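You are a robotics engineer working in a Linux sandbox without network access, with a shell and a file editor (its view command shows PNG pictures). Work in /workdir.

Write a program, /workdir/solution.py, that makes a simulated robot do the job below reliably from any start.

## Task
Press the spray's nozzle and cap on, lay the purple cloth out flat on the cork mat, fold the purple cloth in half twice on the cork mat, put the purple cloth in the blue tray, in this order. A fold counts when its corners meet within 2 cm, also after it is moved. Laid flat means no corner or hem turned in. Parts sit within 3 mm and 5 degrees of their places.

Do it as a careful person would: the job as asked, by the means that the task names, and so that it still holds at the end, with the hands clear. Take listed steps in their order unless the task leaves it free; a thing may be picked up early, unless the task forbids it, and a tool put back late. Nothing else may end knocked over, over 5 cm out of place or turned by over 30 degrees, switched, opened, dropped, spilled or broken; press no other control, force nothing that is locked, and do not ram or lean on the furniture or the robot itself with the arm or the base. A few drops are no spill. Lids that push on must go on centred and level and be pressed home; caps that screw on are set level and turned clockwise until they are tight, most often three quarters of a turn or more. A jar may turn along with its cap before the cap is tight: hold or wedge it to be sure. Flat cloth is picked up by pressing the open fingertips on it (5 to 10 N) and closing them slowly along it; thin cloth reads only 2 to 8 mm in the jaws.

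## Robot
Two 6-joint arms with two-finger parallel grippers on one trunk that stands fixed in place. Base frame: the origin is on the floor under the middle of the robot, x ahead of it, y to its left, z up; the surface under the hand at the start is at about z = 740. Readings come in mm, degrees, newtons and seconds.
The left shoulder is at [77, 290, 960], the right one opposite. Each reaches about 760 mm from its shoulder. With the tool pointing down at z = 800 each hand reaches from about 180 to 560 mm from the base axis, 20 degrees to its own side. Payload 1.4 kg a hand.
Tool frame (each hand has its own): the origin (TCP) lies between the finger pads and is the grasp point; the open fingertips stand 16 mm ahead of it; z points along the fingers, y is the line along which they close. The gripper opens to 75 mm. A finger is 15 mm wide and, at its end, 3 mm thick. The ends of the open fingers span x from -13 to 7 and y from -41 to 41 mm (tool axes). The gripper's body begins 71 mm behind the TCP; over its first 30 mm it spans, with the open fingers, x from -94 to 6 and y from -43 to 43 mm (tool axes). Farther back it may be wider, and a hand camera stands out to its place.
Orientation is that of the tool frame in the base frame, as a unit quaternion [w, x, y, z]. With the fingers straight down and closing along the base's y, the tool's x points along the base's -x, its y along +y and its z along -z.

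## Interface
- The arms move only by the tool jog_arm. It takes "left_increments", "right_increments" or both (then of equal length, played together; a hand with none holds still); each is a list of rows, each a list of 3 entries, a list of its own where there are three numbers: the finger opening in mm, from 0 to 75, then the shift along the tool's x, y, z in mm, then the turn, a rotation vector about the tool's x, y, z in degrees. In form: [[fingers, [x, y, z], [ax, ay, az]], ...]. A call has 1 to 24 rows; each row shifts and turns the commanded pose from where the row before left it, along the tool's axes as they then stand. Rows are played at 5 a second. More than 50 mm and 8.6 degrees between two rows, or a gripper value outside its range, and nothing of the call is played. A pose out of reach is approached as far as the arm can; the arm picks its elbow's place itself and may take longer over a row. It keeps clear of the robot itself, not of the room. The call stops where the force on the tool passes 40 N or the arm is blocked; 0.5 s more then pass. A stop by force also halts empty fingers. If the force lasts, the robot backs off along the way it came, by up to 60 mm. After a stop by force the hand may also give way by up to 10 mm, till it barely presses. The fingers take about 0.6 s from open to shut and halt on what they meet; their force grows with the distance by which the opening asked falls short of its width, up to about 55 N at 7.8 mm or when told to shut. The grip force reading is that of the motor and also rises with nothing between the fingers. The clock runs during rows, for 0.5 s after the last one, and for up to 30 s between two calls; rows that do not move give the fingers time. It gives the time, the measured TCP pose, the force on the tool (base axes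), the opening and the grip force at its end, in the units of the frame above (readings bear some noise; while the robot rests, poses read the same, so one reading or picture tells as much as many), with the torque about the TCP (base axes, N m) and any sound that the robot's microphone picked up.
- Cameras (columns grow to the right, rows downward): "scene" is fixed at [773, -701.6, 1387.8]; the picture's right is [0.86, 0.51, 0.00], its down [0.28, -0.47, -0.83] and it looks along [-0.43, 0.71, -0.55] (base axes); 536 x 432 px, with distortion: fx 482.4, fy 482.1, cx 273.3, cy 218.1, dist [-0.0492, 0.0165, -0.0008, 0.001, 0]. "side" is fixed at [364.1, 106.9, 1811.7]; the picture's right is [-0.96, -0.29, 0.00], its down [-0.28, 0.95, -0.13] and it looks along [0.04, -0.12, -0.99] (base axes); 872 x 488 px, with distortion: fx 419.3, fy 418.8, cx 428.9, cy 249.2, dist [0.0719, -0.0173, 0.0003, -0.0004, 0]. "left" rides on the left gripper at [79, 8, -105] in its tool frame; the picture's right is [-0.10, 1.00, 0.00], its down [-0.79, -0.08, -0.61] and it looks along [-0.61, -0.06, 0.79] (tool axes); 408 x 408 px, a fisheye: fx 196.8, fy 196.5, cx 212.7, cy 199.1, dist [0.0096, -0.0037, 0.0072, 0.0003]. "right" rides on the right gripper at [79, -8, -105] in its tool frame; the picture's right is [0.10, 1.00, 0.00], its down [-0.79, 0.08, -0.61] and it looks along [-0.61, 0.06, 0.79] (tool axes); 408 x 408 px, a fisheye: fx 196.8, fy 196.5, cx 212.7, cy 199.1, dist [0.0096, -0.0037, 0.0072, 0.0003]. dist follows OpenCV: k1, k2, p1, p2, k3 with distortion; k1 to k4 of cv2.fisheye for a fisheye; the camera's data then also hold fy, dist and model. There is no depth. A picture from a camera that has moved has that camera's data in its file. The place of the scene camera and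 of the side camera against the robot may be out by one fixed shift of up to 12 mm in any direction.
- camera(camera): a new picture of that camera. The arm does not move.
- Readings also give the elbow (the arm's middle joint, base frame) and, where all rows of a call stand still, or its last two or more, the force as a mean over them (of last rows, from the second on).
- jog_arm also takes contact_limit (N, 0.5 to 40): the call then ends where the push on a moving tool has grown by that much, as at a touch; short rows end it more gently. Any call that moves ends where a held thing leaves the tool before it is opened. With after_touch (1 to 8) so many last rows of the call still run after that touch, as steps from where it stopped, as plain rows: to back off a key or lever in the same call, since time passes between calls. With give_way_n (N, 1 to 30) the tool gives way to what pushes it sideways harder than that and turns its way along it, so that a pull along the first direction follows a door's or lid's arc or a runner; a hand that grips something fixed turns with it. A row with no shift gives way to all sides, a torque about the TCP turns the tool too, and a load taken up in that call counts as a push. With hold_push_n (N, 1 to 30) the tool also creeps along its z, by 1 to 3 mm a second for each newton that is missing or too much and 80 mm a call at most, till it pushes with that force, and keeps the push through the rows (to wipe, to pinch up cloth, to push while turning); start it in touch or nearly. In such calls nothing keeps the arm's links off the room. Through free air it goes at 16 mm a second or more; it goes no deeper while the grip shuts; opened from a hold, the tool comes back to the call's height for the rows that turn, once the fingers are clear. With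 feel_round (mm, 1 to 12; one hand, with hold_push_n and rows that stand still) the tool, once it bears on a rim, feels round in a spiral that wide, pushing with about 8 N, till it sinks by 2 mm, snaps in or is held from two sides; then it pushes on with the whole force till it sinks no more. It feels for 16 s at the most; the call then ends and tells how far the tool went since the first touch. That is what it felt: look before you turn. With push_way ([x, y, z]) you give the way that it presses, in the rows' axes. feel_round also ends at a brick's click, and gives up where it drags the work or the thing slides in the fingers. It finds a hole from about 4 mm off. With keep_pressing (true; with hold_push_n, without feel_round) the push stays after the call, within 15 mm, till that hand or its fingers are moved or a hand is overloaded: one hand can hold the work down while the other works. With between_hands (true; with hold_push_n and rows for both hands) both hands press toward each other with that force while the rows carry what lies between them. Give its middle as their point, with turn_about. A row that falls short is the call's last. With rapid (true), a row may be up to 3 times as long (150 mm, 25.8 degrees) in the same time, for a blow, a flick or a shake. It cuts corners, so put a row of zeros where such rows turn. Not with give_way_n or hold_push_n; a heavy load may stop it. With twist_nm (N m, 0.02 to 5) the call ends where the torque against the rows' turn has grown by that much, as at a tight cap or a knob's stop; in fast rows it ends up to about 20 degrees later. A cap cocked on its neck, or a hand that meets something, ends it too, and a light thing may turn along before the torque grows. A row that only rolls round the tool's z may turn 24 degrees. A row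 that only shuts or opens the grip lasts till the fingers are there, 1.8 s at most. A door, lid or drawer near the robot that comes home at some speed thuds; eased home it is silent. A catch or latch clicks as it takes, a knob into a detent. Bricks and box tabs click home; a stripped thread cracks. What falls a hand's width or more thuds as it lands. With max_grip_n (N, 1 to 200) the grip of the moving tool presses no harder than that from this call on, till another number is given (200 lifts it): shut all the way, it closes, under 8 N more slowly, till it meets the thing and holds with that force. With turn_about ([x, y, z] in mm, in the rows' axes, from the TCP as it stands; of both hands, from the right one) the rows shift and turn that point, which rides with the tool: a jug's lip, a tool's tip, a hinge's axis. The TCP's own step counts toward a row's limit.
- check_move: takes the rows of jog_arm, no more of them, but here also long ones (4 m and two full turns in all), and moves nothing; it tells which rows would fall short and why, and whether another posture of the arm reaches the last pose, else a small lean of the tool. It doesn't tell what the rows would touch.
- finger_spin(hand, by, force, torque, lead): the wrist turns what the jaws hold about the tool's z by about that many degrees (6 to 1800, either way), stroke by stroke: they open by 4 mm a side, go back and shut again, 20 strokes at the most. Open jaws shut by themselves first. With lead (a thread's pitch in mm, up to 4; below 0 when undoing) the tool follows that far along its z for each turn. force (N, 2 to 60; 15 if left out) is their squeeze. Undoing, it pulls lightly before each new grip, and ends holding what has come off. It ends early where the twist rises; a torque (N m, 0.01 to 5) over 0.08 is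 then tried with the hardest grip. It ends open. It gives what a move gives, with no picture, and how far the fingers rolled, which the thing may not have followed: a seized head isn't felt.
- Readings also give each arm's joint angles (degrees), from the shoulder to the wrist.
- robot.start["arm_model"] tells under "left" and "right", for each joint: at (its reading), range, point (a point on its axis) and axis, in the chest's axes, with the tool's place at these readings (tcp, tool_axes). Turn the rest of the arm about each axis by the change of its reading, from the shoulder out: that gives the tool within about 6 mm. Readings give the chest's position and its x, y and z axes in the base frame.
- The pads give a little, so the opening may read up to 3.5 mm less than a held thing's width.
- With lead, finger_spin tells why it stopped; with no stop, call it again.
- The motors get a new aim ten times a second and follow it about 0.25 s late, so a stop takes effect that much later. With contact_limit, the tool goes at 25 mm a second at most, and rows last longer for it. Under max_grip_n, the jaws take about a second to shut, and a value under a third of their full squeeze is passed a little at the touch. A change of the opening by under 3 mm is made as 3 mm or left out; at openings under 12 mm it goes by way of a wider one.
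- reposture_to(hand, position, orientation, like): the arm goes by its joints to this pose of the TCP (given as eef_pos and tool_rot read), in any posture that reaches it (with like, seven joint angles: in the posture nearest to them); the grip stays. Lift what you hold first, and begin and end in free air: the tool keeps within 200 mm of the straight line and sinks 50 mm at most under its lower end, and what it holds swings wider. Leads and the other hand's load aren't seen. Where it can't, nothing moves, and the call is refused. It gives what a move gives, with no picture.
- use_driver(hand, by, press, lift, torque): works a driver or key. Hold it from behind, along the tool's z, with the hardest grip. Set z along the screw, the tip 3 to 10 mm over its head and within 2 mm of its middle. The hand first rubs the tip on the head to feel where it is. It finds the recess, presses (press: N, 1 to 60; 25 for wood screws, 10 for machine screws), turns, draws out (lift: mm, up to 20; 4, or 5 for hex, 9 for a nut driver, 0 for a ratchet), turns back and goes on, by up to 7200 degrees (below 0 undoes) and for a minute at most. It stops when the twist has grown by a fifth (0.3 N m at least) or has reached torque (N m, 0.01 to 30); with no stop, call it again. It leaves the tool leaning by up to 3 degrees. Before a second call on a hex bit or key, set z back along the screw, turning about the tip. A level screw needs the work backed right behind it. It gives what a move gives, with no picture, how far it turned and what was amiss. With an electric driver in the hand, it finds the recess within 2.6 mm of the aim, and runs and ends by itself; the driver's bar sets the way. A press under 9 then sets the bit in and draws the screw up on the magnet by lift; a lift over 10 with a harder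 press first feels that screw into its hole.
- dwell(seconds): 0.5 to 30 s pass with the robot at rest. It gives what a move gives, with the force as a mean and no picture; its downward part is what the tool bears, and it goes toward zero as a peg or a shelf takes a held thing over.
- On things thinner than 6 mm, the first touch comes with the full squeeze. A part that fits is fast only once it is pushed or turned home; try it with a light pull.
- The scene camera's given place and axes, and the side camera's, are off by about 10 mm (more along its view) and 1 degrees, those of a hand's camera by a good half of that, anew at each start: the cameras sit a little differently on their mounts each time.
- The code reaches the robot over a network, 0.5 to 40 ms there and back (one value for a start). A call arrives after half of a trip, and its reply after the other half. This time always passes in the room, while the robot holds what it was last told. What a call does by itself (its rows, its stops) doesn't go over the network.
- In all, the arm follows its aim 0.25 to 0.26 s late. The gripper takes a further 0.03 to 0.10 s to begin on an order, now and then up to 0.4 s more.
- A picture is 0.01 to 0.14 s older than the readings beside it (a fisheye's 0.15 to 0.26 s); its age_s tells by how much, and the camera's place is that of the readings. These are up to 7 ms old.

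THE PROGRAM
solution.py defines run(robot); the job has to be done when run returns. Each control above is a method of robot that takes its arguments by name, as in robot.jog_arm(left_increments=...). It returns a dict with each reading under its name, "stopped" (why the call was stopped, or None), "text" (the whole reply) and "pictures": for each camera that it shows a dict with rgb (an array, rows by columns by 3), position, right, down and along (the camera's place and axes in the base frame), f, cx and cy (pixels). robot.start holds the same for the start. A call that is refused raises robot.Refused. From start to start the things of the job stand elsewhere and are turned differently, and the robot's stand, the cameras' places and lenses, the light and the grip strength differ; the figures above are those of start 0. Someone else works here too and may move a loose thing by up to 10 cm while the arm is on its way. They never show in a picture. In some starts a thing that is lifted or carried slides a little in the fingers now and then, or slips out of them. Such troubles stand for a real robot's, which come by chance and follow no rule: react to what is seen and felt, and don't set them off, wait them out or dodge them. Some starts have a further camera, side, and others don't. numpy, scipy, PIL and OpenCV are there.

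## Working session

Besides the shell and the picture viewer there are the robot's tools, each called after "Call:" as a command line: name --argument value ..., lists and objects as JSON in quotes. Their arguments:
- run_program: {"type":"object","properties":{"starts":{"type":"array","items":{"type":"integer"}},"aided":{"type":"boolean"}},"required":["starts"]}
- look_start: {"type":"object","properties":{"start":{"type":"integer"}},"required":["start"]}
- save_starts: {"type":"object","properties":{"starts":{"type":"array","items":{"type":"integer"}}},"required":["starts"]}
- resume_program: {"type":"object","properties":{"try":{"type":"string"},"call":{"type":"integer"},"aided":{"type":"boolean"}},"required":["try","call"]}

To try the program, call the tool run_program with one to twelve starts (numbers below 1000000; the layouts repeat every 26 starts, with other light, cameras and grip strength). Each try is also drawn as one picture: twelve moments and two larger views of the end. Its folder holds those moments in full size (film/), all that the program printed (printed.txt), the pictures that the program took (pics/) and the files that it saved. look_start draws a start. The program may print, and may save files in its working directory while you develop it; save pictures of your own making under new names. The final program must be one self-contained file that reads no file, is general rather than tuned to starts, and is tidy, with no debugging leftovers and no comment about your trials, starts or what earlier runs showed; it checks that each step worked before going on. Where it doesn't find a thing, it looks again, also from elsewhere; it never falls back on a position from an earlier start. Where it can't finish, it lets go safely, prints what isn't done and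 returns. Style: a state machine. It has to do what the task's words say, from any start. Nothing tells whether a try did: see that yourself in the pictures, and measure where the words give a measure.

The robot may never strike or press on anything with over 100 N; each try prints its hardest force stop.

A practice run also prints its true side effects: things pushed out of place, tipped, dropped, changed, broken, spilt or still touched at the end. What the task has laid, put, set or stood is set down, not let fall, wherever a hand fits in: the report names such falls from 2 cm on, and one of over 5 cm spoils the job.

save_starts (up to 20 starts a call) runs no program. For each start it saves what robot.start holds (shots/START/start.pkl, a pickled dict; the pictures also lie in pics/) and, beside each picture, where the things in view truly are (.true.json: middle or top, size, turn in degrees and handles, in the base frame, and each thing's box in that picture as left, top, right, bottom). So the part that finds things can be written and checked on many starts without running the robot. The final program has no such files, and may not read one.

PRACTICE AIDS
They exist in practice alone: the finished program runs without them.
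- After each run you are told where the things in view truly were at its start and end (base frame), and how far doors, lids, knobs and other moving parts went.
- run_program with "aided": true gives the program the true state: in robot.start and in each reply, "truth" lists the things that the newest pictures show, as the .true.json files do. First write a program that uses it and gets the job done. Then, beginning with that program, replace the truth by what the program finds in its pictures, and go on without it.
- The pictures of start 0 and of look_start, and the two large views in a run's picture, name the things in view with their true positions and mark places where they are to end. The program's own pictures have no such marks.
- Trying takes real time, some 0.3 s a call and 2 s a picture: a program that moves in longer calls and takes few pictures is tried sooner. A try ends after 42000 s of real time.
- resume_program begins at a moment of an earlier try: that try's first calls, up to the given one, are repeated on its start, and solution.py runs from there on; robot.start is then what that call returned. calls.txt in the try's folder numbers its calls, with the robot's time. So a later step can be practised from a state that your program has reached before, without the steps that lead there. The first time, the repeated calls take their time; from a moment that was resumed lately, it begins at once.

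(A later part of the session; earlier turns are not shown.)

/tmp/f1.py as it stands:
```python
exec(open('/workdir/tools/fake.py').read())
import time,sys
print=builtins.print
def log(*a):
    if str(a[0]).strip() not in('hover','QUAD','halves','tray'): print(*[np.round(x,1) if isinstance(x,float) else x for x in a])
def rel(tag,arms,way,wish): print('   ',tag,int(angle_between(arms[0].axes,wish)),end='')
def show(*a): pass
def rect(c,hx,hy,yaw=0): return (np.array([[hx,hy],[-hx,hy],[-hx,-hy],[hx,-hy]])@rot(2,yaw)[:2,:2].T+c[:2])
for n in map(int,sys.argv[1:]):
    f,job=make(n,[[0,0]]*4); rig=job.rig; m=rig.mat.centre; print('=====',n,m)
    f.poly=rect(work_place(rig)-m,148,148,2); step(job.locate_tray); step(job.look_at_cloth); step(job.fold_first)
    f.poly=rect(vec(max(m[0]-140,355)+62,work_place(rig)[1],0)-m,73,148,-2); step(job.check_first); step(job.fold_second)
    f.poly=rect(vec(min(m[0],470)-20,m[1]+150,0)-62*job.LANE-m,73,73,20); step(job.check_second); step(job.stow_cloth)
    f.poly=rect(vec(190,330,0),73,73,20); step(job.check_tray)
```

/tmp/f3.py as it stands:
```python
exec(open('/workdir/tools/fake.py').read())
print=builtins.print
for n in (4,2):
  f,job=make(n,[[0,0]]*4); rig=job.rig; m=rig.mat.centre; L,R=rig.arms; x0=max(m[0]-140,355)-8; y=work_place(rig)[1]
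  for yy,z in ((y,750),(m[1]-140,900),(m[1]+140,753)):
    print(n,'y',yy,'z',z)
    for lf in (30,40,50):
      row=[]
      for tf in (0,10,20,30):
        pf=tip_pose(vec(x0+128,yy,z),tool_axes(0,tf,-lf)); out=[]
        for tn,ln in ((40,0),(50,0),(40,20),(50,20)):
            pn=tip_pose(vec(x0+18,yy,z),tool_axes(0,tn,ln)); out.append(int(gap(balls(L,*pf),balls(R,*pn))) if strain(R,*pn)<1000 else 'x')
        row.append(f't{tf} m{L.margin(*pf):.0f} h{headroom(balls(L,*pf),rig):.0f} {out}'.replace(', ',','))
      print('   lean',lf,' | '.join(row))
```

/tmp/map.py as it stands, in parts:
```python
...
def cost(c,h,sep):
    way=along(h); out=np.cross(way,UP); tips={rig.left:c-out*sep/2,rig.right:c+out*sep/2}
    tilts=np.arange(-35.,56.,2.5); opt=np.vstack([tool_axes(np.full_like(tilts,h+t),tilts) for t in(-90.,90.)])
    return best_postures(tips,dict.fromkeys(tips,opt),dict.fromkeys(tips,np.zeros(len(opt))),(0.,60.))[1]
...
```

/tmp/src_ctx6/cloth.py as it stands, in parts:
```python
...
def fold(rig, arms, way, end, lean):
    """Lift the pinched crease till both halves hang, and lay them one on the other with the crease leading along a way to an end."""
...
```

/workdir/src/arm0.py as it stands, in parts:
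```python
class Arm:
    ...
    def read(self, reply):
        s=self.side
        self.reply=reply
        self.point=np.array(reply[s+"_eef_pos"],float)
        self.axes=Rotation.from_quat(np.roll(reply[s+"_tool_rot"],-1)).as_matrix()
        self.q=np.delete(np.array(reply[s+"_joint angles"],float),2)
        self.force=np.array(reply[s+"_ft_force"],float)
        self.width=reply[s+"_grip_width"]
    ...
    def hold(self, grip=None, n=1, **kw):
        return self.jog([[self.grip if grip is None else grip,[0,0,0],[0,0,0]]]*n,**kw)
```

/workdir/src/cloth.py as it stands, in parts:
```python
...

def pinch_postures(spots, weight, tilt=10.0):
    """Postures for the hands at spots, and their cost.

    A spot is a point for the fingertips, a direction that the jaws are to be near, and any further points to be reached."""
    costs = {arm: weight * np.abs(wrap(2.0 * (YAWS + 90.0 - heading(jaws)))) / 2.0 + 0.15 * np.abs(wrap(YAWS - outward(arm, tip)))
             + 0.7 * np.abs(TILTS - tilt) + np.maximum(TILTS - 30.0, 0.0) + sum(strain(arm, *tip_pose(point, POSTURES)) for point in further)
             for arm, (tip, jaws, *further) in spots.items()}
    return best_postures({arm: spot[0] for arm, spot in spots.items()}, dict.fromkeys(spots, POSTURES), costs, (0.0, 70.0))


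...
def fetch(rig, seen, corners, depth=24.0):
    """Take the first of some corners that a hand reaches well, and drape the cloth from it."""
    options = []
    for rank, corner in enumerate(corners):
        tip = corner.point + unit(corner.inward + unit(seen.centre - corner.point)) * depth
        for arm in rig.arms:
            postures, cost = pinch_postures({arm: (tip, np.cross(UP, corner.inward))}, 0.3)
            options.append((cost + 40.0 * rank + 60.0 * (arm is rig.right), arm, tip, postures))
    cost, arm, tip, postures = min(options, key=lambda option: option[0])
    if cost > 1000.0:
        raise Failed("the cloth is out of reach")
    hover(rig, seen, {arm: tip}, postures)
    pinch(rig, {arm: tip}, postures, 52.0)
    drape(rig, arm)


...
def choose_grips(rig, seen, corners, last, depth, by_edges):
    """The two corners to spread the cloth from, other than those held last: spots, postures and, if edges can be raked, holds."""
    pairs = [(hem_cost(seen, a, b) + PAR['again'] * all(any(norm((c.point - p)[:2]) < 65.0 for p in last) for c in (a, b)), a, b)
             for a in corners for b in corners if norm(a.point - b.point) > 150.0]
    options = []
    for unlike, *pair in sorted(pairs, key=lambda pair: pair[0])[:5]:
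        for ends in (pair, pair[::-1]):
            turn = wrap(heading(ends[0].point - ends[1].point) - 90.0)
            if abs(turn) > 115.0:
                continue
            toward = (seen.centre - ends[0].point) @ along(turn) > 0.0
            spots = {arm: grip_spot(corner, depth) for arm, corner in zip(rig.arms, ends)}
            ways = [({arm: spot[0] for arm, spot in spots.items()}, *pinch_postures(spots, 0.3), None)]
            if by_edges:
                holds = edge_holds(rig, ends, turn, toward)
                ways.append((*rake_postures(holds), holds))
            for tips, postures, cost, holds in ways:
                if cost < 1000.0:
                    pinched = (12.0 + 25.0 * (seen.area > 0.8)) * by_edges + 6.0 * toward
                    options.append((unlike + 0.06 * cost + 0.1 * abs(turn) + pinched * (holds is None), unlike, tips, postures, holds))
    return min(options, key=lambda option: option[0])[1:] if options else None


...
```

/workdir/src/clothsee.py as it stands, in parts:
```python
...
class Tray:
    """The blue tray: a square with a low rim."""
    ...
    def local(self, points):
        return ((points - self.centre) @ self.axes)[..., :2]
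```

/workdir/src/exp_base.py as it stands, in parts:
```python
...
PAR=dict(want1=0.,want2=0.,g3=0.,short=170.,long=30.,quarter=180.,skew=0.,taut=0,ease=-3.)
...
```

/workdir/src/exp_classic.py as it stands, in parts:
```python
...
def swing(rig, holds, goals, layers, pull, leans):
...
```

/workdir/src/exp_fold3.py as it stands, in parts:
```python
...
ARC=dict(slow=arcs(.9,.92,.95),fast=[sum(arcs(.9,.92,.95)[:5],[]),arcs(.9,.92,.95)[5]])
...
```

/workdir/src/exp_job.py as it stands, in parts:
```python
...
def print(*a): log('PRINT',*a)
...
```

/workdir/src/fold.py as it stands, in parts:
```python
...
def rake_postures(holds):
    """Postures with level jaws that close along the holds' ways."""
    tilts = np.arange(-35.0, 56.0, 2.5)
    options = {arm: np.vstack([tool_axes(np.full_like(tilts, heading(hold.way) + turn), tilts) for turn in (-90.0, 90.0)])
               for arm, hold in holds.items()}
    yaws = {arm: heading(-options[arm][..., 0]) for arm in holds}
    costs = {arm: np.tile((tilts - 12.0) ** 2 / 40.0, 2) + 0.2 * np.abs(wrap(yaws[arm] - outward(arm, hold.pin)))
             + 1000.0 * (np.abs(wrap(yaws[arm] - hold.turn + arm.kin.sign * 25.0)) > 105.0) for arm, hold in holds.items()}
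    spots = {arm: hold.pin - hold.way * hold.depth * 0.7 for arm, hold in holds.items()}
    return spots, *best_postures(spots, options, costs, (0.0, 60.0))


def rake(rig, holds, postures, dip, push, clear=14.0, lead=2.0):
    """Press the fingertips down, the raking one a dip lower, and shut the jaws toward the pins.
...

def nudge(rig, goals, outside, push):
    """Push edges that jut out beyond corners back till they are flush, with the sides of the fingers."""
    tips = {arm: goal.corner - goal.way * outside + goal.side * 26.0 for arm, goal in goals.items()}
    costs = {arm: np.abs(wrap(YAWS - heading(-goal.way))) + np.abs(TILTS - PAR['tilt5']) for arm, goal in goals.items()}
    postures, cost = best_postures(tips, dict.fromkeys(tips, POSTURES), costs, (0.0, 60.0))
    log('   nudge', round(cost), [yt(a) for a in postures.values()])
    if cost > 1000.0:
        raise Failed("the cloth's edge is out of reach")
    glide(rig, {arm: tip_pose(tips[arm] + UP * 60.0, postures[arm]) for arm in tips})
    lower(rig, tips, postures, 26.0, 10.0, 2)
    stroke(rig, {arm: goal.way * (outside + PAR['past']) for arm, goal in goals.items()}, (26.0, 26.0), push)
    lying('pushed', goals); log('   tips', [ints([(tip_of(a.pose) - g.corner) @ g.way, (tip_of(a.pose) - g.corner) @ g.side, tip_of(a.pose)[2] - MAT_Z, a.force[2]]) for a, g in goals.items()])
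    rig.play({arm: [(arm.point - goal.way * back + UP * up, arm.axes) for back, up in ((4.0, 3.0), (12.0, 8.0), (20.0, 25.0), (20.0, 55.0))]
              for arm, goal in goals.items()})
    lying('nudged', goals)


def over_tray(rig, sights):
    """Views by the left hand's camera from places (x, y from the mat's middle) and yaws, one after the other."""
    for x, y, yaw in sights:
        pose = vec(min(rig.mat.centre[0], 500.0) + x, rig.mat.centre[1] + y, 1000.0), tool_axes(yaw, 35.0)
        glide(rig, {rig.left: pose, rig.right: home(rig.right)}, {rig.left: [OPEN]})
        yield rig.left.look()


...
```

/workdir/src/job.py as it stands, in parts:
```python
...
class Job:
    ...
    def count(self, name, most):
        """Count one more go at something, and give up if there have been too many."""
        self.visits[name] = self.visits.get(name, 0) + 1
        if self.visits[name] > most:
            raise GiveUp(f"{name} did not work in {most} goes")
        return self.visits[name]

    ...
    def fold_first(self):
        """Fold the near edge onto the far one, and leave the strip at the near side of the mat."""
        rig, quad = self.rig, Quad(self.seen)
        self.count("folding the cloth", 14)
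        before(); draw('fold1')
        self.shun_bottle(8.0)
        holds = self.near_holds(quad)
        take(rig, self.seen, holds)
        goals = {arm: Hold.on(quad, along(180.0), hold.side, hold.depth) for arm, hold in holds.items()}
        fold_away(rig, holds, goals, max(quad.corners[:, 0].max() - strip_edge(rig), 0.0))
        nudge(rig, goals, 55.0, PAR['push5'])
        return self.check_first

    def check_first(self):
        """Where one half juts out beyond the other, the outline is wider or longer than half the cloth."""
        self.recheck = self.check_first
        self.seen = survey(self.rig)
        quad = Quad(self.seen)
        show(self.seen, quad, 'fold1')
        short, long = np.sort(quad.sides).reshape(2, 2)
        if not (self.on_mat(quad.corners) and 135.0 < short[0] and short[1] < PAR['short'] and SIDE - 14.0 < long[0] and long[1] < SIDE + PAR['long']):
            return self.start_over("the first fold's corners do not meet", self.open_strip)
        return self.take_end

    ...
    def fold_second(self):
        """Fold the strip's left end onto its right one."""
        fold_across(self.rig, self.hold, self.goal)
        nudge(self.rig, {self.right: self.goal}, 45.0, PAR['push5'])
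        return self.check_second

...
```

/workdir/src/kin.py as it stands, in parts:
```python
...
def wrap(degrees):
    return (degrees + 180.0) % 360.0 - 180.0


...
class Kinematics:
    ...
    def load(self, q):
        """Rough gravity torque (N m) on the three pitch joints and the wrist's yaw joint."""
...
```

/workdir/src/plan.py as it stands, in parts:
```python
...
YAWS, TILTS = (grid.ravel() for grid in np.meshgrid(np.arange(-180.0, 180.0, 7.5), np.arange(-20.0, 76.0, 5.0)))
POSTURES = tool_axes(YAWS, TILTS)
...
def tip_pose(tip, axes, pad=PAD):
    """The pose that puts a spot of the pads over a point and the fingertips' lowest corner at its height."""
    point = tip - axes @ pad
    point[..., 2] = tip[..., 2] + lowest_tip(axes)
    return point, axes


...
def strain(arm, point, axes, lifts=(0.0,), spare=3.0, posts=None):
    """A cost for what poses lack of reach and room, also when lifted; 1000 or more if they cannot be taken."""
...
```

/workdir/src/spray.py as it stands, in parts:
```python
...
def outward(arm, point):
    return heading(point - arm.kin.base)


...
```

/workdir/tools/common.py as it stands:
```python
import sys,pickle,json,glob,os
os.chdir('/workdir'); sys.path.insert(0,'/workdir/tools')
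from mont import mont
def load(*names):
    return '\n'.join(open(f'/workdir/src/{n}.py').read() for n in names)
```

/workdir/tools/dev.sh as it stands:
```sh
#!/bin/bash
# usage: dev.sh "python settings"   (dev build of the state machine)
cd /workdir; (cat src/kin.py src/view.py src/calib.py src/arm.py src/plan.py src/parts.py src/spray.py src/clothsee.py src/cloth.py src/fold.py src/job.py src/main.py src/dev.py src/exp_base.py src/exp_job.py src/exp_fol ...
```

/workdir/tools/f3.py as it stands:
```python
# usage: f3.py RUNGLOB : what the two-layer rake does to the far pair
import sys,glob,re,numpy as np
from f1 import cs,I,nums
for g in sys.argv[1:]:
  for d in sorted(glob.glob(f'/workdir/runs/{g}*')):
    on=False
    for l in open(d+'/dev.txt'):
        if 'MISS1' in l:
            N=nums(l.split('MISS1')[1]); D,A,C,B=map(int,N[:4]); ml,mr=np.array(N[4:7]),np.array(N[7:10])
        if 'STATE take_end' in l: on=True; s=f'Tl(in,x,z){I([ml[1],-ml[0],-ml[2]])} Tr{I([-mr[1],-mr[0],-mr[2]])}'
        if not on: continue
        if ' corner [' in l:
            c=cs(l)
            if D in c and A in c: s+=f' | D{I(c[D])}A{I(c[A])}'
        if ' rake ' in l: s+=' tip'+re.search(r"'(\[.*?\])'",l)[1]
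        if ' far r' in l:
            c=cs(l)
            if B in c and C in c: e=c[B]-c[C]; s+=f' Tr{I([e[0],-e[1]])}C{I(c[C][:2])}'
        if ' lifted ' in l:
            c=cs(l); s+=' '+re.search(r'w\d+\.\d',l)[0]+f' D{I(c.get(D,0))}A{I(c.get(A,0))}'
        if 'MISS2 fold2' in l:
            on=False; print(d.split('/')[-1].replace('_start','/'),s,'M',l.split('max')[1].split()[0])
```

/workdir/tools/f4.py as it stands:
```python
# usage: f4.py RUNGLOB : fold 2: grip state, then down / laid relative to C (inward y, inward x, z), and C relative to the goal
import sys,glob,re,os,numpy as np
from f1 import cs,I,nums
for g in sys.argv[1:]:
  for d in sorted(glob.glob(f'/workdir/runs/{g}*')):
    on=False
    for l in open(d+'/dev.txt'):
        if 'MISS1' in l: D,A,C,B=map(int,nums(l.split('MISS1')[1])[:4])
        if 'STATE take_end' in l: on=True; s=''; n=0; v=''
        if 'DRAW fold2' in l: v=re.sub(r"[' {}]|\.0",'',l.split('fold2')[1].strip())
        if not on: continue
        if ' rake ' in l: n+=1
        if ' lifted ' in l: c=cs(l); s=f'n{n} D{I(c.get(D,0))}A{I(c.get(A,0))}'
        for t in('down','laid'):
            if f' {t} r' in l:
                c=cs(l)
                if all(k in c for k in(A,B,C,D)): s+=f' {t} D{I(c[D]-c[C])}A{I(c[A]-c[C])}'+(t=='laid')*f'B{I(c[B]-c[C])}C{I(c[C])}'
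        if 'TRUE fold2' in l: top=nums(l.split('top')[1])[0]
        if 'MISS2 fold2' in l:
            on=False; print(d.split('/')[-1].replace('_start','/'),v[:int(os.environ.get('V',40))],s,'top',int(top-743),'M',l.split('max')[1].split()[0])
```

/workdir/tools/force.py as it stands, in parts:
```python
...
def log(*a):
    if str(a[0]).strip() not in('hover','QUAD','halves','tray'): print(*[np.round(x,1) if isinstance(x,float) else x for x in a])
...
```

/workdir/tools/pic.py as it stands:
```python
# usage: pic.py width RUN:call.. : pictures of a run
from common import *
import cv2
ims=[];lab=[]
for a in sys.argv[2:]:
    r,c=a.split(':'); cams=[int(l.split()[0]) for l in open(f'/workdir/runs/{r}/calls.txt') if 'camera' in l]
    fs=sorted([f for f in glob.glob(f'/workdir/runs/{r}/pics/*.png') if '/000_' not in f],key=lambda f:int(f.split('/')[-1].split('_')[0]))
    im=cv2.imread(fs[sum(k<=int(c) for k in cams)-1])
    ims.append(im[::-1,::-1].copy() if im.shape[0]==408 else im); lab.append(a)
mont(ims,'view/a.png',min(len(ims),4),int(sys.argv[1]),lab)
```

```bash
cd /workdir && cat src/plan.py
```

```text
# ---------------------------------------------------------------- choosing postures

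PAD = vec(2.0, 0.0, 16.0)
HAND_BALLS = np.array([[-14, 20, -25, 14], [-40, 22, -55, 20], [-76, 34, -90, 22], [-20, 34, -90, 22],
                       [-26, 72, -118, 18], [-66, 58, -118, 18]], float)
HAND_BALLS = np.vstack([HAND_BALLS, HAND_BALLS * [1, -1, 1, 1],
                        [[-44, 0, -150, 48], [-52, 0, -200, 64], [40, 0, -135, 14], [80, 0, -104, 22]]])
BALL_RADII = np.concatenate([HAND_BALLS[:, 3], [40.0, 36.0, 36.0, 36.0, 50.0, 62.0]])
ARM_RADII = BALL_RADII + np.concatenate([np.zeros(len(HAND_BALLS)), [34.0, 22.0, 8.0, 0.0, 0.0, 0.0]])
CHEST_X, CHEST_TOP = 165.0, 960.0
# Room round the mat that is not the job's (low and high corner): wall, parts board, repair stand, leaflet.
KEEP_OUT = np.array([[[-900, 510, 0], [900, 900, 2000]], [[-85, -500, 0], [135, -328, 757]],
                     [[-85, -900, 0], [135, -500, 782]], [[162, -900, 0], [360, -353, 1005]]], float)
YAWS, TILTS = (grid.ravel() for grid in np.meshgrid(np.arange(-180.0, 180.0, 7.5), np.arange(-20.0, 76.0, 5.0)))
POSTURES = tool_axes(YAWS, TILTS)
EASINGS = np.array([from_rotvec([x, y, 0.0]) @ rot(2, z) for x in range(-70, 71, 10) for y in range(-70, 71, 10)
                    for z in (-90, -65, -45, -30, -15, 0, 15, 30, 45, 65, 90) if np.hypot(x, y) < 75.0])


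def angle_between(a, b):
    return np.degrees(np.arccos(np.clip(((a * b).sum((-1, -2)) - 1.0) / 2.0, -1.0, 1.0)))


def halfway(a, b):
    """The postures midway between others."""
    left, _, right = np.linalg.svd(a + b)
    return left @ right


def lowest_tip(axes):
    """How far the fingertips reach below the TCP."""
    return -axes[..., 2, 2] * 16.0 + np.maximum(-axes[..., 2, 0] * 7.0, axes[..., 2, 0] * 13.0)


def tip_pose(tip, axes, pad=PAD):
    """The pose that puts a spot of the pads over a point and the fingertips' lowest corner at its height."""
    point = tip - axes @ pad
    point[..., 2] = tip[..., 2] + lowest_tip(axes)
    return point, axes


def tip_of(pose):
    return at_height(pose[0] + pose[1] @ PAD, pose[0][2] - lowest_tip(pose[1]))


def balls(arm, point, axes):
    """Centres of balls that cover the hand and the forearm."""
    _, elbow, wrist, hand = arm.kin.chain(arm.kin.inverse(point, axes))[:4]
    links = [elbow + (wrist - elbow) * share for share in (0.0, 0.25, 0.5, 0.75, 1.0)] + [(wrist + hand) / 2]
    return np.concatenate([point[..., None, :] + HAND_BALLS[:, :3] @ np.swapaxes(axes, -1, -2), np.stack(links, -2)], -2)


def gap(first, second):
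    """The least distance between two sets of balls."""
    squares = (first ** 2).sum(-1)[..., None] + (second ** 2).sum(-1)[..., None, :] - 2.0 * first @ np.swapaxes(second, -1, -2)
    return (np.sqrt(np.abs(squares)) - ARM_RADII[:, None] - ARM_RADII).min((-1, -2))


def headroom(centres, rig, posts=None):
    """The least distance of balls from the bench, the chest, the room kept out of, the tray's rim and upright posts."""
    x, y, z = np.moveaxis(centres, -1, 0)
    chest = np.hypot(np.maximum(x - CHEST_X, 0.0), np.maximum(z - CHEST_TOP, 0.0))
    room = np.minimum(z - TABLE_Z, chest)
    local = np.concatenate([rig.mat.local(centres), z[..., None]], -1)
    for low, high in KEEP_OUT:
        room = np.minimum(room, norm(np.maximum(np.maximum(low - local, local - high), 0.0)))
    if rig.tray is not None:
        beside = np.abs(np.abs(rig.tray.local(centres)).max(-1) - Tray.HALF)
        room = np.minimum(room, np.hypot(np.maximum(beside - 3.0, 0.0), np.maximum(z - Tray.RIM, 0.0)))
    for place, radius, top in (rig.posts if posts is None else posts).values():
        beside = np.maximum(norm(centres[..., :2] - place[:2]) - radius, 0.0)
        room = np.minimum(room, np.hypot(beside, np.maximum(z - top, 0.0)))
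    return (room - BALL_RADII).min(-1)


def strain(arm, point, axes, lifts=(0.0,), spare=3.0, posts=None):
    """A cost for what poses lack of reach and room, also when lifted; 1000 or more if they cannot be taken."""
    cost = 0.0
    for lift in lifts:
        margin = arm.margin(point + UP * lift, axes)
        room = headroom(balls(arm, point + UP * lift, axes), arm.rig, posts)
        cost = cost + 1000.0 * (margin < spare) + 4.0 * np.maximum(8.0 - margin, 0.0)
        cost = cost + 1000.0 * (room < 2.0) + 2.0 * np.maximum(12.0 - room, 0.0)
    return cost


def best_postures(tips, options, costs, lifts=(0.0,)):
    """The cheapest of each arm's options for its fingertips' spot that keep the arms apart, and the cost of them all."""
    arms = list(tips)
    costs = [costs[arm] + strain(arm, *tip_pose(tips[arm], options[arm]), lifts) for arm in arms]
    order = [np.argsort(cost)[:150] for cost in costs]
    if len(arms) == 1:
        return {arms[0]: options[arms[0]][order[0][0]]}, costs[0].min()
    first, second = (balls(arm, *tip_pose(tips[arm], options[arm][best])) for arm, best in zip(arms, order))
    apart = gap(first[:, None], second[None])
    total = costs[0][order[0]][:, None] + costs[1][order[1]] + 1000.0 * (apart < 30.0) + 4.0 * np.maximum(60.0 - apart, 0.0)
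    picks = np.unravel_index(total.argmin(), total.shape)
    return {arm: options[arm][best[pick]] for arm, best, pick in zip(arms, order, picks)}, total.min()


def home(arm):
    """A pose at the arm's own side, clear of the work."""
    return vec(300.0, 290.0 * arm.kin.sign, 1030.0), tool_axes(0.0, 5.0)


def joint_ways(ends, step=35.0):
    """Poses for each arm between two sets of joint angles, in equal numbers of rows, kept from dipping to the bench."""
    for count in range(1, 200):
        ways = {arm: arm.model.tool(a + (b - a) * np.linspace(0, 1, count + 1)[:, None]) for arm, (a, b) in ends.items()}
        if all(norm(np.diff(points, axis=0)).max() < step and angle_between(axes[1:], axes[:-1]).max() < 7.5
               for points, axes in ways.values()):
            break
    for points, _ in ways.values():
        points[:, 2] = np.maximum(points[:, 2], min(points[0, 2], points[-1, 2], MAT_Z + 110.0))
    return ways


def glide(rig, goals, grips=None):
    """Move hands through free air by their joints, by the shortest route that keeps them clear."""
    now = {arm: arm.kin.inverse(*arm.aim) for arm in rig.arms}
    end = {arm: arm.model.joints(*goals[arm]) if arm in goals else now[arm] for arm in rig.arms}
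    rest = {arm: arm.model.joints(*home(arm)) for arm in rig.arms}
    stops = {arm: [(now[arm], now[arm]), (end[arm], end[arm]), (now[arm], end[arm])]
             + [(rest[arm], rest[arm]), (rest[arm], end[arm]), (now[arm], rest[arm])] * (arm in goals) for arm in rig.arms}
    routes = [[now, end]] + [[now, *({rig.left: a, rig.right: b} for a, b in zip(left, right)), end]
                             for left in stops[rig.left] for right in stops[rig.right]]
    best = None
    for route in sorted(routes, key=lambda r: sum(max(np.abs(a[arm] - b[arm]).max() for arm in a) for a, b in zip(r, r[1:]))):
        legs = [joint_ways({arm: (a[arm], b[arm]) for arm in a}) for a, b in zip(route, route[1:])
                if any(a[arm] is not b[arm] for arm in a)]
        if not legs:
            return None
        ways = {arm: [np.concatenate([leg[arm][k][1:] for leg in legs]) for k in (0, 1)] for arm in rig.arms}
        covers = [balls(arm, *ways[arm]) for arm in rig.arms]
        room = np.min([gap(*covers) - 35.0] + [headroom(cover, rig) for arm, cover in zip(rig.arms, covers) if arm in goals], 0)
        lack = min(15.0, room[0], room[-1]) - 1.0 - room.min()
        if best is None or lack < best[0]:
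            best = lack, ways
        if lack <= 0.0:
            break
    if best[0] > 15.0:
        raise Failed("there is no clear way for the arms")
    return rig.play({arm: list(zip(*best[1][arm])) for arm in goals}, grips)


def plan_carry(starts, ways, wishes, step=22.0):
    """Poses that lead fingertips along ways together, each hand as near as it can be to the axes wished for, and their cost."""
    last, poses, worst = starts, {arm: [] for arm in ways}, 0.0
    for k in range(len(next(iter(ways.values())))):
        tips = {arm: way[k] for arm, way in ways.items()}
        options = {arm: EASINGS @ wishes[arm][k] for arm in ways}
        costs = {arm: angle_between(EASINGS, np.eye(3)) + angle_between(options[arm], last[arm][1]) ** 2 / 60.0 for arm in ways}
        postures, cost = best_postures(tips, options, costs)
        goals, worst = {arm: tip_pose(tips[arm], postures[arm]) for arm in ways}, max(worst, cost)
        count = max(len(path(last[arm], goals[arm], step)) for arm in ways)
        for arm in ways:
            start, spin = tip_of(last[arm]), to_rotvec(last[arm][1].T @ postures[arm])
            poses[arm] += [tip_pose(start + (tips[arm] - start) * share, last[arm][1] @ from_rotvec(spin * share))
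                           for share in np.arange(1, count + 1) / count]
        last = goals
    return poses, worst
```

```bash
cd /workdir && python3 - <<'EOF'
import pickle,numpy as np
st,C=pickle.load(open('runs/116_start28/calls.pkl','rb'))
for n,name,k,r in C:
    if 264<=n<=283:
        print(n,r['left_eef_pos'],r['left_ft_force'],r['left_joint angles'],r.get('heard'),[np.round(x[1],0).tolist() for x in k.get('left_increments',[])[:3]])
EOF
ls runs/116_start28; tools/py tools/pic.py 700 116_start28:274 2>&1 | tail -2
```

```text
264 [482.6, 186.2, 832.2] [-0.3, 0.4, 1.0] [14.9, 36.7, 0.0, 89.4, 39.7, 99.1, 39.9] None [[0.0, 0.0, 0.0], [0.0, 0.0, 0.0]]
266 [482.5, 186.2, 832.1] [0.4, 0.2, 0.4] [14.9, 36.7, 0.0, 89.5, 39.7, 99.1, 39.9] None []
268 [476.4, 193.7, 782.8] [-4.0, -1.3, 25.7] [13.7, 39.9, 0.0, 96.7, 28.9, 98.0, 39.6] None [[4.0, 1.0, 14.0], [4.0, 1.0, 14.0], [4.0, 2.0, 14.0]]
269 [474.5, 193.5, 777.5] [-8.3, 1.2, 32.4] [13.8, 40.9, 0.0, 96.1, 29.4, 97.9, 39.6] None [[1.0, -6.0, 9.0], [0.0, 0.0, 0.0]]
270 [476.1, 192.7, 783.4] [-3.2, 0.5, 13.6] [13.9, 40.2, 0.0, 95.8, 29.9, 98.1, 39.5] None [[-2.0, -7.0, 5.0], [0.0, 0.0, 0.0]]
271 [470.1, 194.5, 777.2] [-3.5, 2.9, 30.0] [15.8, 43.3, 0.0, 91.5, 35.8, 102.9, 39.3] None [[2.0, 0.0, 7.0], [1.0, 0.0, 5.0], [3.0, 2.0, 2.0]]
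272 [470.4, 194.1, 784.8] [-1.0, 0.2, -0.2] [15.9, 42.5, 0.0, 91.0, 37.0, 103.0, 39.2] None [[-3.0, 19.0, -22.0]]
274 [467.5, 193.8, 785.0] [-0.2, 0.5, 0.1] [16.0, 42.5, 0.0, 91.0, 37.7, 103.0, 39.3] None [[0.0, 0.0, 0.0], [0.0, 0.0, 0.0], [0.0, 0.0, 0.0]]
275 [488.3, 185.5, 866.9] [0.6, 0.3, -0.7] [14.3, 36.7, 0.0, 81.0, 49.5, 97.6, 39.3] None [[-12.0, -4.0, -26.0], [-10.0, -4.0, -27.0], [-9.0, -3.0, -28.0]]
276 [477.7, 186.7, 828.5] [0.1, -0.8, 0.4] [14.2, 38.7, 0.0, 86.7, 43.6, 97.2, 39.5] None [[6.0, 1.0, 21.0], [6.0, 1.0, 21.0]]
277 [481.5, 185.9, 827.6] [-0.3, 0.7, 0.6] [14.2, 38.9, 0.0, 86.7, 42.6, 97.2, 39.5] None [[0.0, 0.0, 0.0], [0.0, 0.0, 0.0]]
279 [478.4, 183.6, 782.7] [-2.7, 0.3, 28.4] [14.2, 42.8, 0.0, 91.1, 34.2, 96.0, 39.9] None [[3.0, -1.0, 14.0], [3.0, -1.0, 14.0], [3.0, -1.0, 14.0]]
280 [477.3, 183.5, 777.2] [-7.1, 0.8, 36.3] [14.2, 43.9, 0.0, 90.5, 34.7, 96.0, 40.0] None [[-2.0, -5.0, 9.0], [0.0, 0.0, 0.0]]
281 [478.8, 183.7, 783.8] [-0.7, -0.5, 14.4] [14.2, 42.9, 0.0, 90.6, 34.9, 96.2, 39.9] None [[-4.0, -6.0, 5.0], [0.0, 0.0, 0.0]]
282 [479.6, 169.6, 763.4] [-1.8, 0.5, 0.0] [16.3, 47.9, 0.0, 86.5, 36.4, 97.5, 41.6] None [[2.0, 0.0, 7.0], [1.0, 0.0, 5.0], [2.0, 2.0, 2.0]]
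283 [477.8, 170.9, 767.2] [1.9, -0.7, -0.3] [16.2, 47.5, 0.0, 86.3, 37.5, 97.4, 41.6] None [[2.0, 4.0, -8.0]]
calls.pkl
calls.txt
dev.txt
film
film.png
pics
printed.txt
shots.pkl
solution.py
top_0062.png
top_0078.png
top_0115.png
top_0151.png
top_0185.png
top_0218.png
top_0261.png
top_0307.png
```

```bash
cd /workdir && cp src/fold.py src/fold_ctx19.py && cp src/job.py src/job_ctx19.py && python3 - <<'EOF'
import re
def sub(f,a,b):
    s=open(f).read(); assert s.count(a)==1,(f,a,s.count(a)); open(f,'w').write(s.replace(a,b))
s=open('src/fold.py').read()
a=s.index('def nudge('); b=s.index('def over_tray(')
open('src/fold.py','w').write(s[:a]+s[b:])
sub('src/job.py',"        nudge(rig, goals, 55.0, PAR['push5'])\n","        self.goals = list(goals.values())\n        log('   GOALS', [np.r_[g.corner[:2], g.way[:2], g.side[:2]].round(2).tolist() for g in self.goals])\n")
sub('src/job.py',"        nudge(self.rig, {self.right: self.goal}, 45.0, PAR['push5'])\n","        log('   GOAL2', [np.r_[g.corner[:2], g.way[:2], g.side[:2]].round(2).tolist() for g in (self.hold, self.goal)])\n")
sub('src/clothsee.py',"""        return ((points - self.centre) @ self.axes)[..., :2]
""","""        return ((points - self.centre) @ self.axes)[..., :2]

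    def beside(self, points):
        \"\"\"How far points lie from the rim, seen from above.\"\"\"
        return np.abs(np.abs(self.local(points)).max(-1) - self.HALF)
""")
sub('src/plan.py',"""        beside = np.abs(np.abs(rig.tray.local(centres)).max(-1) - Tray.HALF)
        room = np.minimum(room, np.hypot(np.maximum(beside - 3.0, 0.0), np.maximum(z - Tray.RIM, 0.0)))
""","""        room = np.minimum(room, np.hypot(np.maximum(rig.tray.beside(centres) - 3.0, 0.0), np.maximum(z - Tray.RIM, 0.0)))
""")
sub('src/fold.py',"""    costs = {arm: np.tile((tilts - 12.0) ** 2 / 40.0, 2) + 0.2 * np.abs(wrap(yaws[arm] - outward(arm, hold.pin)))
             + 1000.0 * (np.abs(wrap(yaws[arm] - hold.turn + arm.kin.sign * 25.0)) > 105.0) for arm, hold in holds.items()}
    spots = {arm: hold.pin - hold.way * hold.depth * 0.7 for arm, hold in holds.items()}
""","""    spots = {arm: hold.pin - hold.way * hold.depth * 0.7 for arm, hold in holds.items()}
    costs = {arm: np.tile((tilts - 12.0) ** 2 / 40.0, 2) + 0.2 * np.abs(wrap(yaws[arm] - outward(arm, hold.pin)))
             + 1000.0 * (np.abs(wrap(yaws[arm] - hold.turn + arm.kin.sign * 25.0)) > 105.0)
             + 1000.0 * (arm.rig.tray.beside(spots[arm]) < 28.0) for arm, hold in holds.items()}
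""")
sub('src/cloth.py',"""             + 0.7 * np.abs(TILTS - tilt) + np.maximum(TILTS - 30.0, 0.0) + sum(strain(arm, *tip_pose(point, POSTURES)) for point in further)
             for arm, (tip, jaws, *further) in spots.items()}""","""             + 0.7 * np.abs(TILTS - 10.0) + np.maximum(TILTS - 30.0, 0.0) + 1000.0 * (arm.rig.tray.beside(tip) < 30.0)
             for arm, (tip, jaws) in spots.items()}""")
sub('src/cloth.py',"""def pinch_postures(spots, weight, tilt=10.0):
    \"\"\"Postures for the hands at spots, and their cost.

    A spot is a point for the fingertips, a direction that the jaws are to be near, and any further points to be reached.\"\"\"
    costs = {arm: weight * ""","""def pinch_postures(spots):
    \"\"\"Postures for the hands at spots, and their cost. A spot is a point for the fingertips and a direction for the jaws.\"\"\"
    costs = {arm: 0.3 * """)
s=open('src/cloth.py').read().replace("corner.inward))}, 0.3)","corner.inward))})").replace("pinch_postures(spots, 0.3)","pinch_postures(spots)"); open('src/cloth.py','w').write(s)
EOF
grep -n "pinch_postures" src/cloth.py src/fold.py src/job.py; sed -n '/^def fetch/,/^class Span/p' src/cloth.py | head -20; cat tools/force.py
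```

```text
src/cloth.py:31:def pinch_postures(spots):
src/cloth.py:172:            postures, cost = pinch_postures({arm: (tip, np.cross(UP, corner.inward))})
src/cloth.py:259:            ways = [({arm: spot[0] for arm, spot in spots.items()}, *pinch_postures(spots), None)]
def fetch(rig, seen, corners, depth=24.0):
    """Take the first of some corners that a hand reaches well, and drape the cloth from it."""
    options = []
    for rank, corner in enumerate(corners):
        tip = corner.point + unit(corner.inward + unit(seen.centre - corner.point)) * depth
        for arm in rig.arms:
            postures, cost = pinch_postures({arm: (tip, np.cross(UP, corner.inward))})
            options.append((cost + 40.0 * rank + 60.0 * (arm is rig.right), arm, tip, postures))
    cost, arm, tip, postures = min(options, key=lambda option: option[0])
    if cost > 1000.0:
        raise Failed("the cloth is out of reach")
    hover(rig, seen, {arm: tip}, postures)
    pinch(rig, {arm: tip}, postures, 52.0)
    drape(rig, arm)


class Span:
# usage: force.py layout state flat|strip|stripx|quarter [PAR overrides]  : one state against the fake robot
exec(open('/workdir/tools/fake.py').read())
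import sys
print=builtins.print
def log(*a):
    if str(a[0]).strip() not in('hover','QUAD','halves','tray'): print(*[np.round(x,1) if isinstance(x,float) else x for x in a])
def rel(tag,arms,way,wish): print('   ',tag,int(angle_between(arms[0].axes,wish)),end='')
def show(*a): pass
def spy(t): pass
def mark(*a): pass
def rect(c,hx,hy,yaw=0): return (np.array([[hx,hy],[-hx,hy],[-hx,-hy],[hx,-hy]])@rot(2,yaw)[:2,:2].T+c[:2])
_held=held
def held(t,holds):
    _held(t,holds)
    if t=='pulled': f.poly=f.poly+[-(max(f.poly[:,0].max()+m[0]-max(m[0]-30.,PAR['far']),0)-12),0]
    if t=='lifted': pass
_rise=rise
def rise(rig,arms,by=UP*70.):
    _rise(rig,arms,by)
    if abs(by[2]-30.)<.1: f.poly=np.minimum(f.poly,[999,f.poly[:,1].max()-45])
if len(sys.argv)>4: PAR.update(eval(sys.argv[4]))
for n in map(int,sys.argv[1].split(',')):
    f,job=make(n,[[0,0]]*4); rig=job.rig; m=rig.mat.centre; print('=====',n,m)
    f.poly=dict(flat=rect(work_place(rig)-m,148,148,2),strip=rect(np.clip(vec(460.,-70.,743.)-m,[-8,10,0],[8,10,0]),148,73,-28),s52=rect(vec(452.,-27.,743.)-m,148,73,-28),stripy=rect(vec(max(m[0]-18,PAR['far'])-74-m[0],work_place(rig)[1]-m[1],0),74,146,1),stripx=rect(vec(-25,0,0),148,73,-2),
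      quarter=rect(vec(max(m[0]-18,PAR['far'])-74-m[0],work_place(rig)[1]-m[1]-73,0),73,73,0))[sys.argv[3]]
    job.rig.tray=Tray(m+[195,330,0],0.); job.seen=survey(rig); job.held_last=[c.point for c in job.seen.corners if (c.point-job.seen.centre)[0]*int(os.environ.get('HELD',0))>0]; [step(getattr(job,n)) for n in sys.argv[2].split(',')]
```

```bash
cd /workdir && cat >> src/exp_fold3.py <<'EOF'
TRACK=dict(kink=[(-230,-215,24),(-150,-146,52),(-70,-70,52),(24,22,40),(22,78,30)],line=[(-185,-228,26),(-128,-140,52),(-60,-38,52),(-10,35,42),(22,78,30)])
PAR.update(out1=(-4.,14.),overs=(7.,4.),depth2=22.,inset2=18.,arc2=ARC['fast'],track=TRACK['line'])
_draw=draw
def draw(what,*a):
    _draw(what)
    if what=='stow' and 'tr' in PAR: PAR['track']=TRACK[PAR['tr']]
    if 'sw1' in PAR: PAR['fall1']=(22.,(9.,5.),PAR['sw1'])
    if 'sw2' in PAR: PAR['fall2']=(18.,(11.,8.),PAR['sw2'])
EOF
echo "LOOP=1;SPY=1;HANDS=1;TMAX=1250;CHECK=('locate_tray','stow_cloth');PAR.update(short=190,quarter=220);DRAW=dict(fold1=dict(sw1=[8.,24.]),fold2=dict(sw2=[10.,28.],dip2=[.9,1.6]),stow=dict(tr=['line','line','kink']))" > /tmp/fl
sed -i 's/135.0 < short\[0\]/125.0 < short[0]/' src/job.py
tools/dev.sh "$(cat /tmp/fl)" && tools/py tools/force.py 1,2,19 fold_first flat 2>&1 | tail -12 | cut -c1-170; tools/py tools/force.py 1,2 take_end,fold_second stripy 2>&1 | tail -8| cut -c1-170;  tools/py tools/force.py 1,2,10,19,20 stow_cloth quarter 2>&1 | grep -vE 'before|rake' | cut -c1-200 | head -40
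```

```text
   corner [0,1] 
   corner [0,0] 
   rake [('l', 21.0, (-87, 12), '[0,1,1]', 2.5, 0), ('r', 21.0, (92, 12), '[0,0,1]', 2.5, 0)]
    taken (-88, 12, 1) (92, 12, -1) 113
    pulled (-88, 12, 0) (92, 12, 0) 111
    far (-88, 12, 0) (92, 12, 0)
   corner [2,-8] 
   corner [2,4] 
    down (-84, 12, -15) (89, 12, 15)
    laid (-88, 12, 0) (92, 12, 0)
   GOALS [[459.03, 108.89, -1.0, -0.04, 0.04, -1.0], [470.48, -189.08, -1.0, -0.04, -0.04, 1.0]]
>> fold_first -> check_first cpu 3.4
>> take_end -> fold_second cpu 0.7
   lean 40.0
    arc (-29, 11, 35) 0
    arc (-8, 11, 40) 0
    down (-8, 11, 40)
    laid (0, 14, 7)
   GOAL2 [[423.34, 147.62, 0.02, -1.0, -1.0, -0.02], [430.17, -141.43, -0.02, 1.0, -1.0, -0.02]]
>> fold_second -> check_second cpu 0.2
===== 1 [538. -70. 743.]
DRAW stow {'tr': 'kink'}
   turns [128,111,91,75,63,55,51,48,48,48,53,62] [38,21,1,-15,-27,-35,-39,-34,-25,-16,-7,0]
    tow (-34, 20, 0) 0
    tow (-46, 38, 11) 0
    tow (-40, 44, 21) 0
    free (-40, 44, 21) 
>> stow_cloth -> check_tray cpu 3.5
===== 2 [388. -20. 743.]
DRAW stow {'tr': 'kink'}
   turns [127,110,94,78,65,57,52,49,48,53,63] [37,20,4,-12,-25,-33,-34,-25,-16,-7,0]
    tow (-24, 12, 0) 0
    tow (-40, 12, 3) 0
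    tow (-28, 17, 9) 0
    free (-28, 17, 9) 
>> stow_cloth -> check_tray cpu 3.4
===== 10 [538. -20. 743.]
DRAW stow {'tr': 'line'}
   turns [127,109,90,73,59,58,57,57,57,57,56,56,58] [37,19,0,-17,-31,-32,-33,-33,-33,-26,-17,-7,0]
    tow (-32, 20, 0) 0
    tow (-34, 34, 4) 0
    tow (-45, 42, 25) 0
    free (-45, 42, 25) 
>> stow_cloth -> check_tray cpu 3.6
===== 19 [488. -70. 743.]
DRAW stow {'tr': 'line'}
   turns [128,112,93,75,61,59,58,58,57,57,56,56,55] [38,22,3,-15,-29,-31,-32,-32,-33,-26,-17,-7,0]
    tow (-31, 12, 0) 0
    tow (-33, 23, 3) 0
    tow (-42, 33, 22) 0
    free (-42, 33, 22) 
>> stow_cloth -> check_tray cpu 3.3
===== 20 [438.  30. 743.]
DRAW stow {'tr': 'line'}
   turns [130,113,93,76,63,60,59,58,58,57,57,56,55] [40,23,3,-14,-27,-30,-31,-32,-32,-26,-17,-7,0]
    tow (-30, 12, 0) 0
    tow (-32, 12, 1) 0
    tow (-39, 27, 18) 0
    free (-39, 27, 18) 
>> stow_cloth -> check_tray cpu 3.0
```

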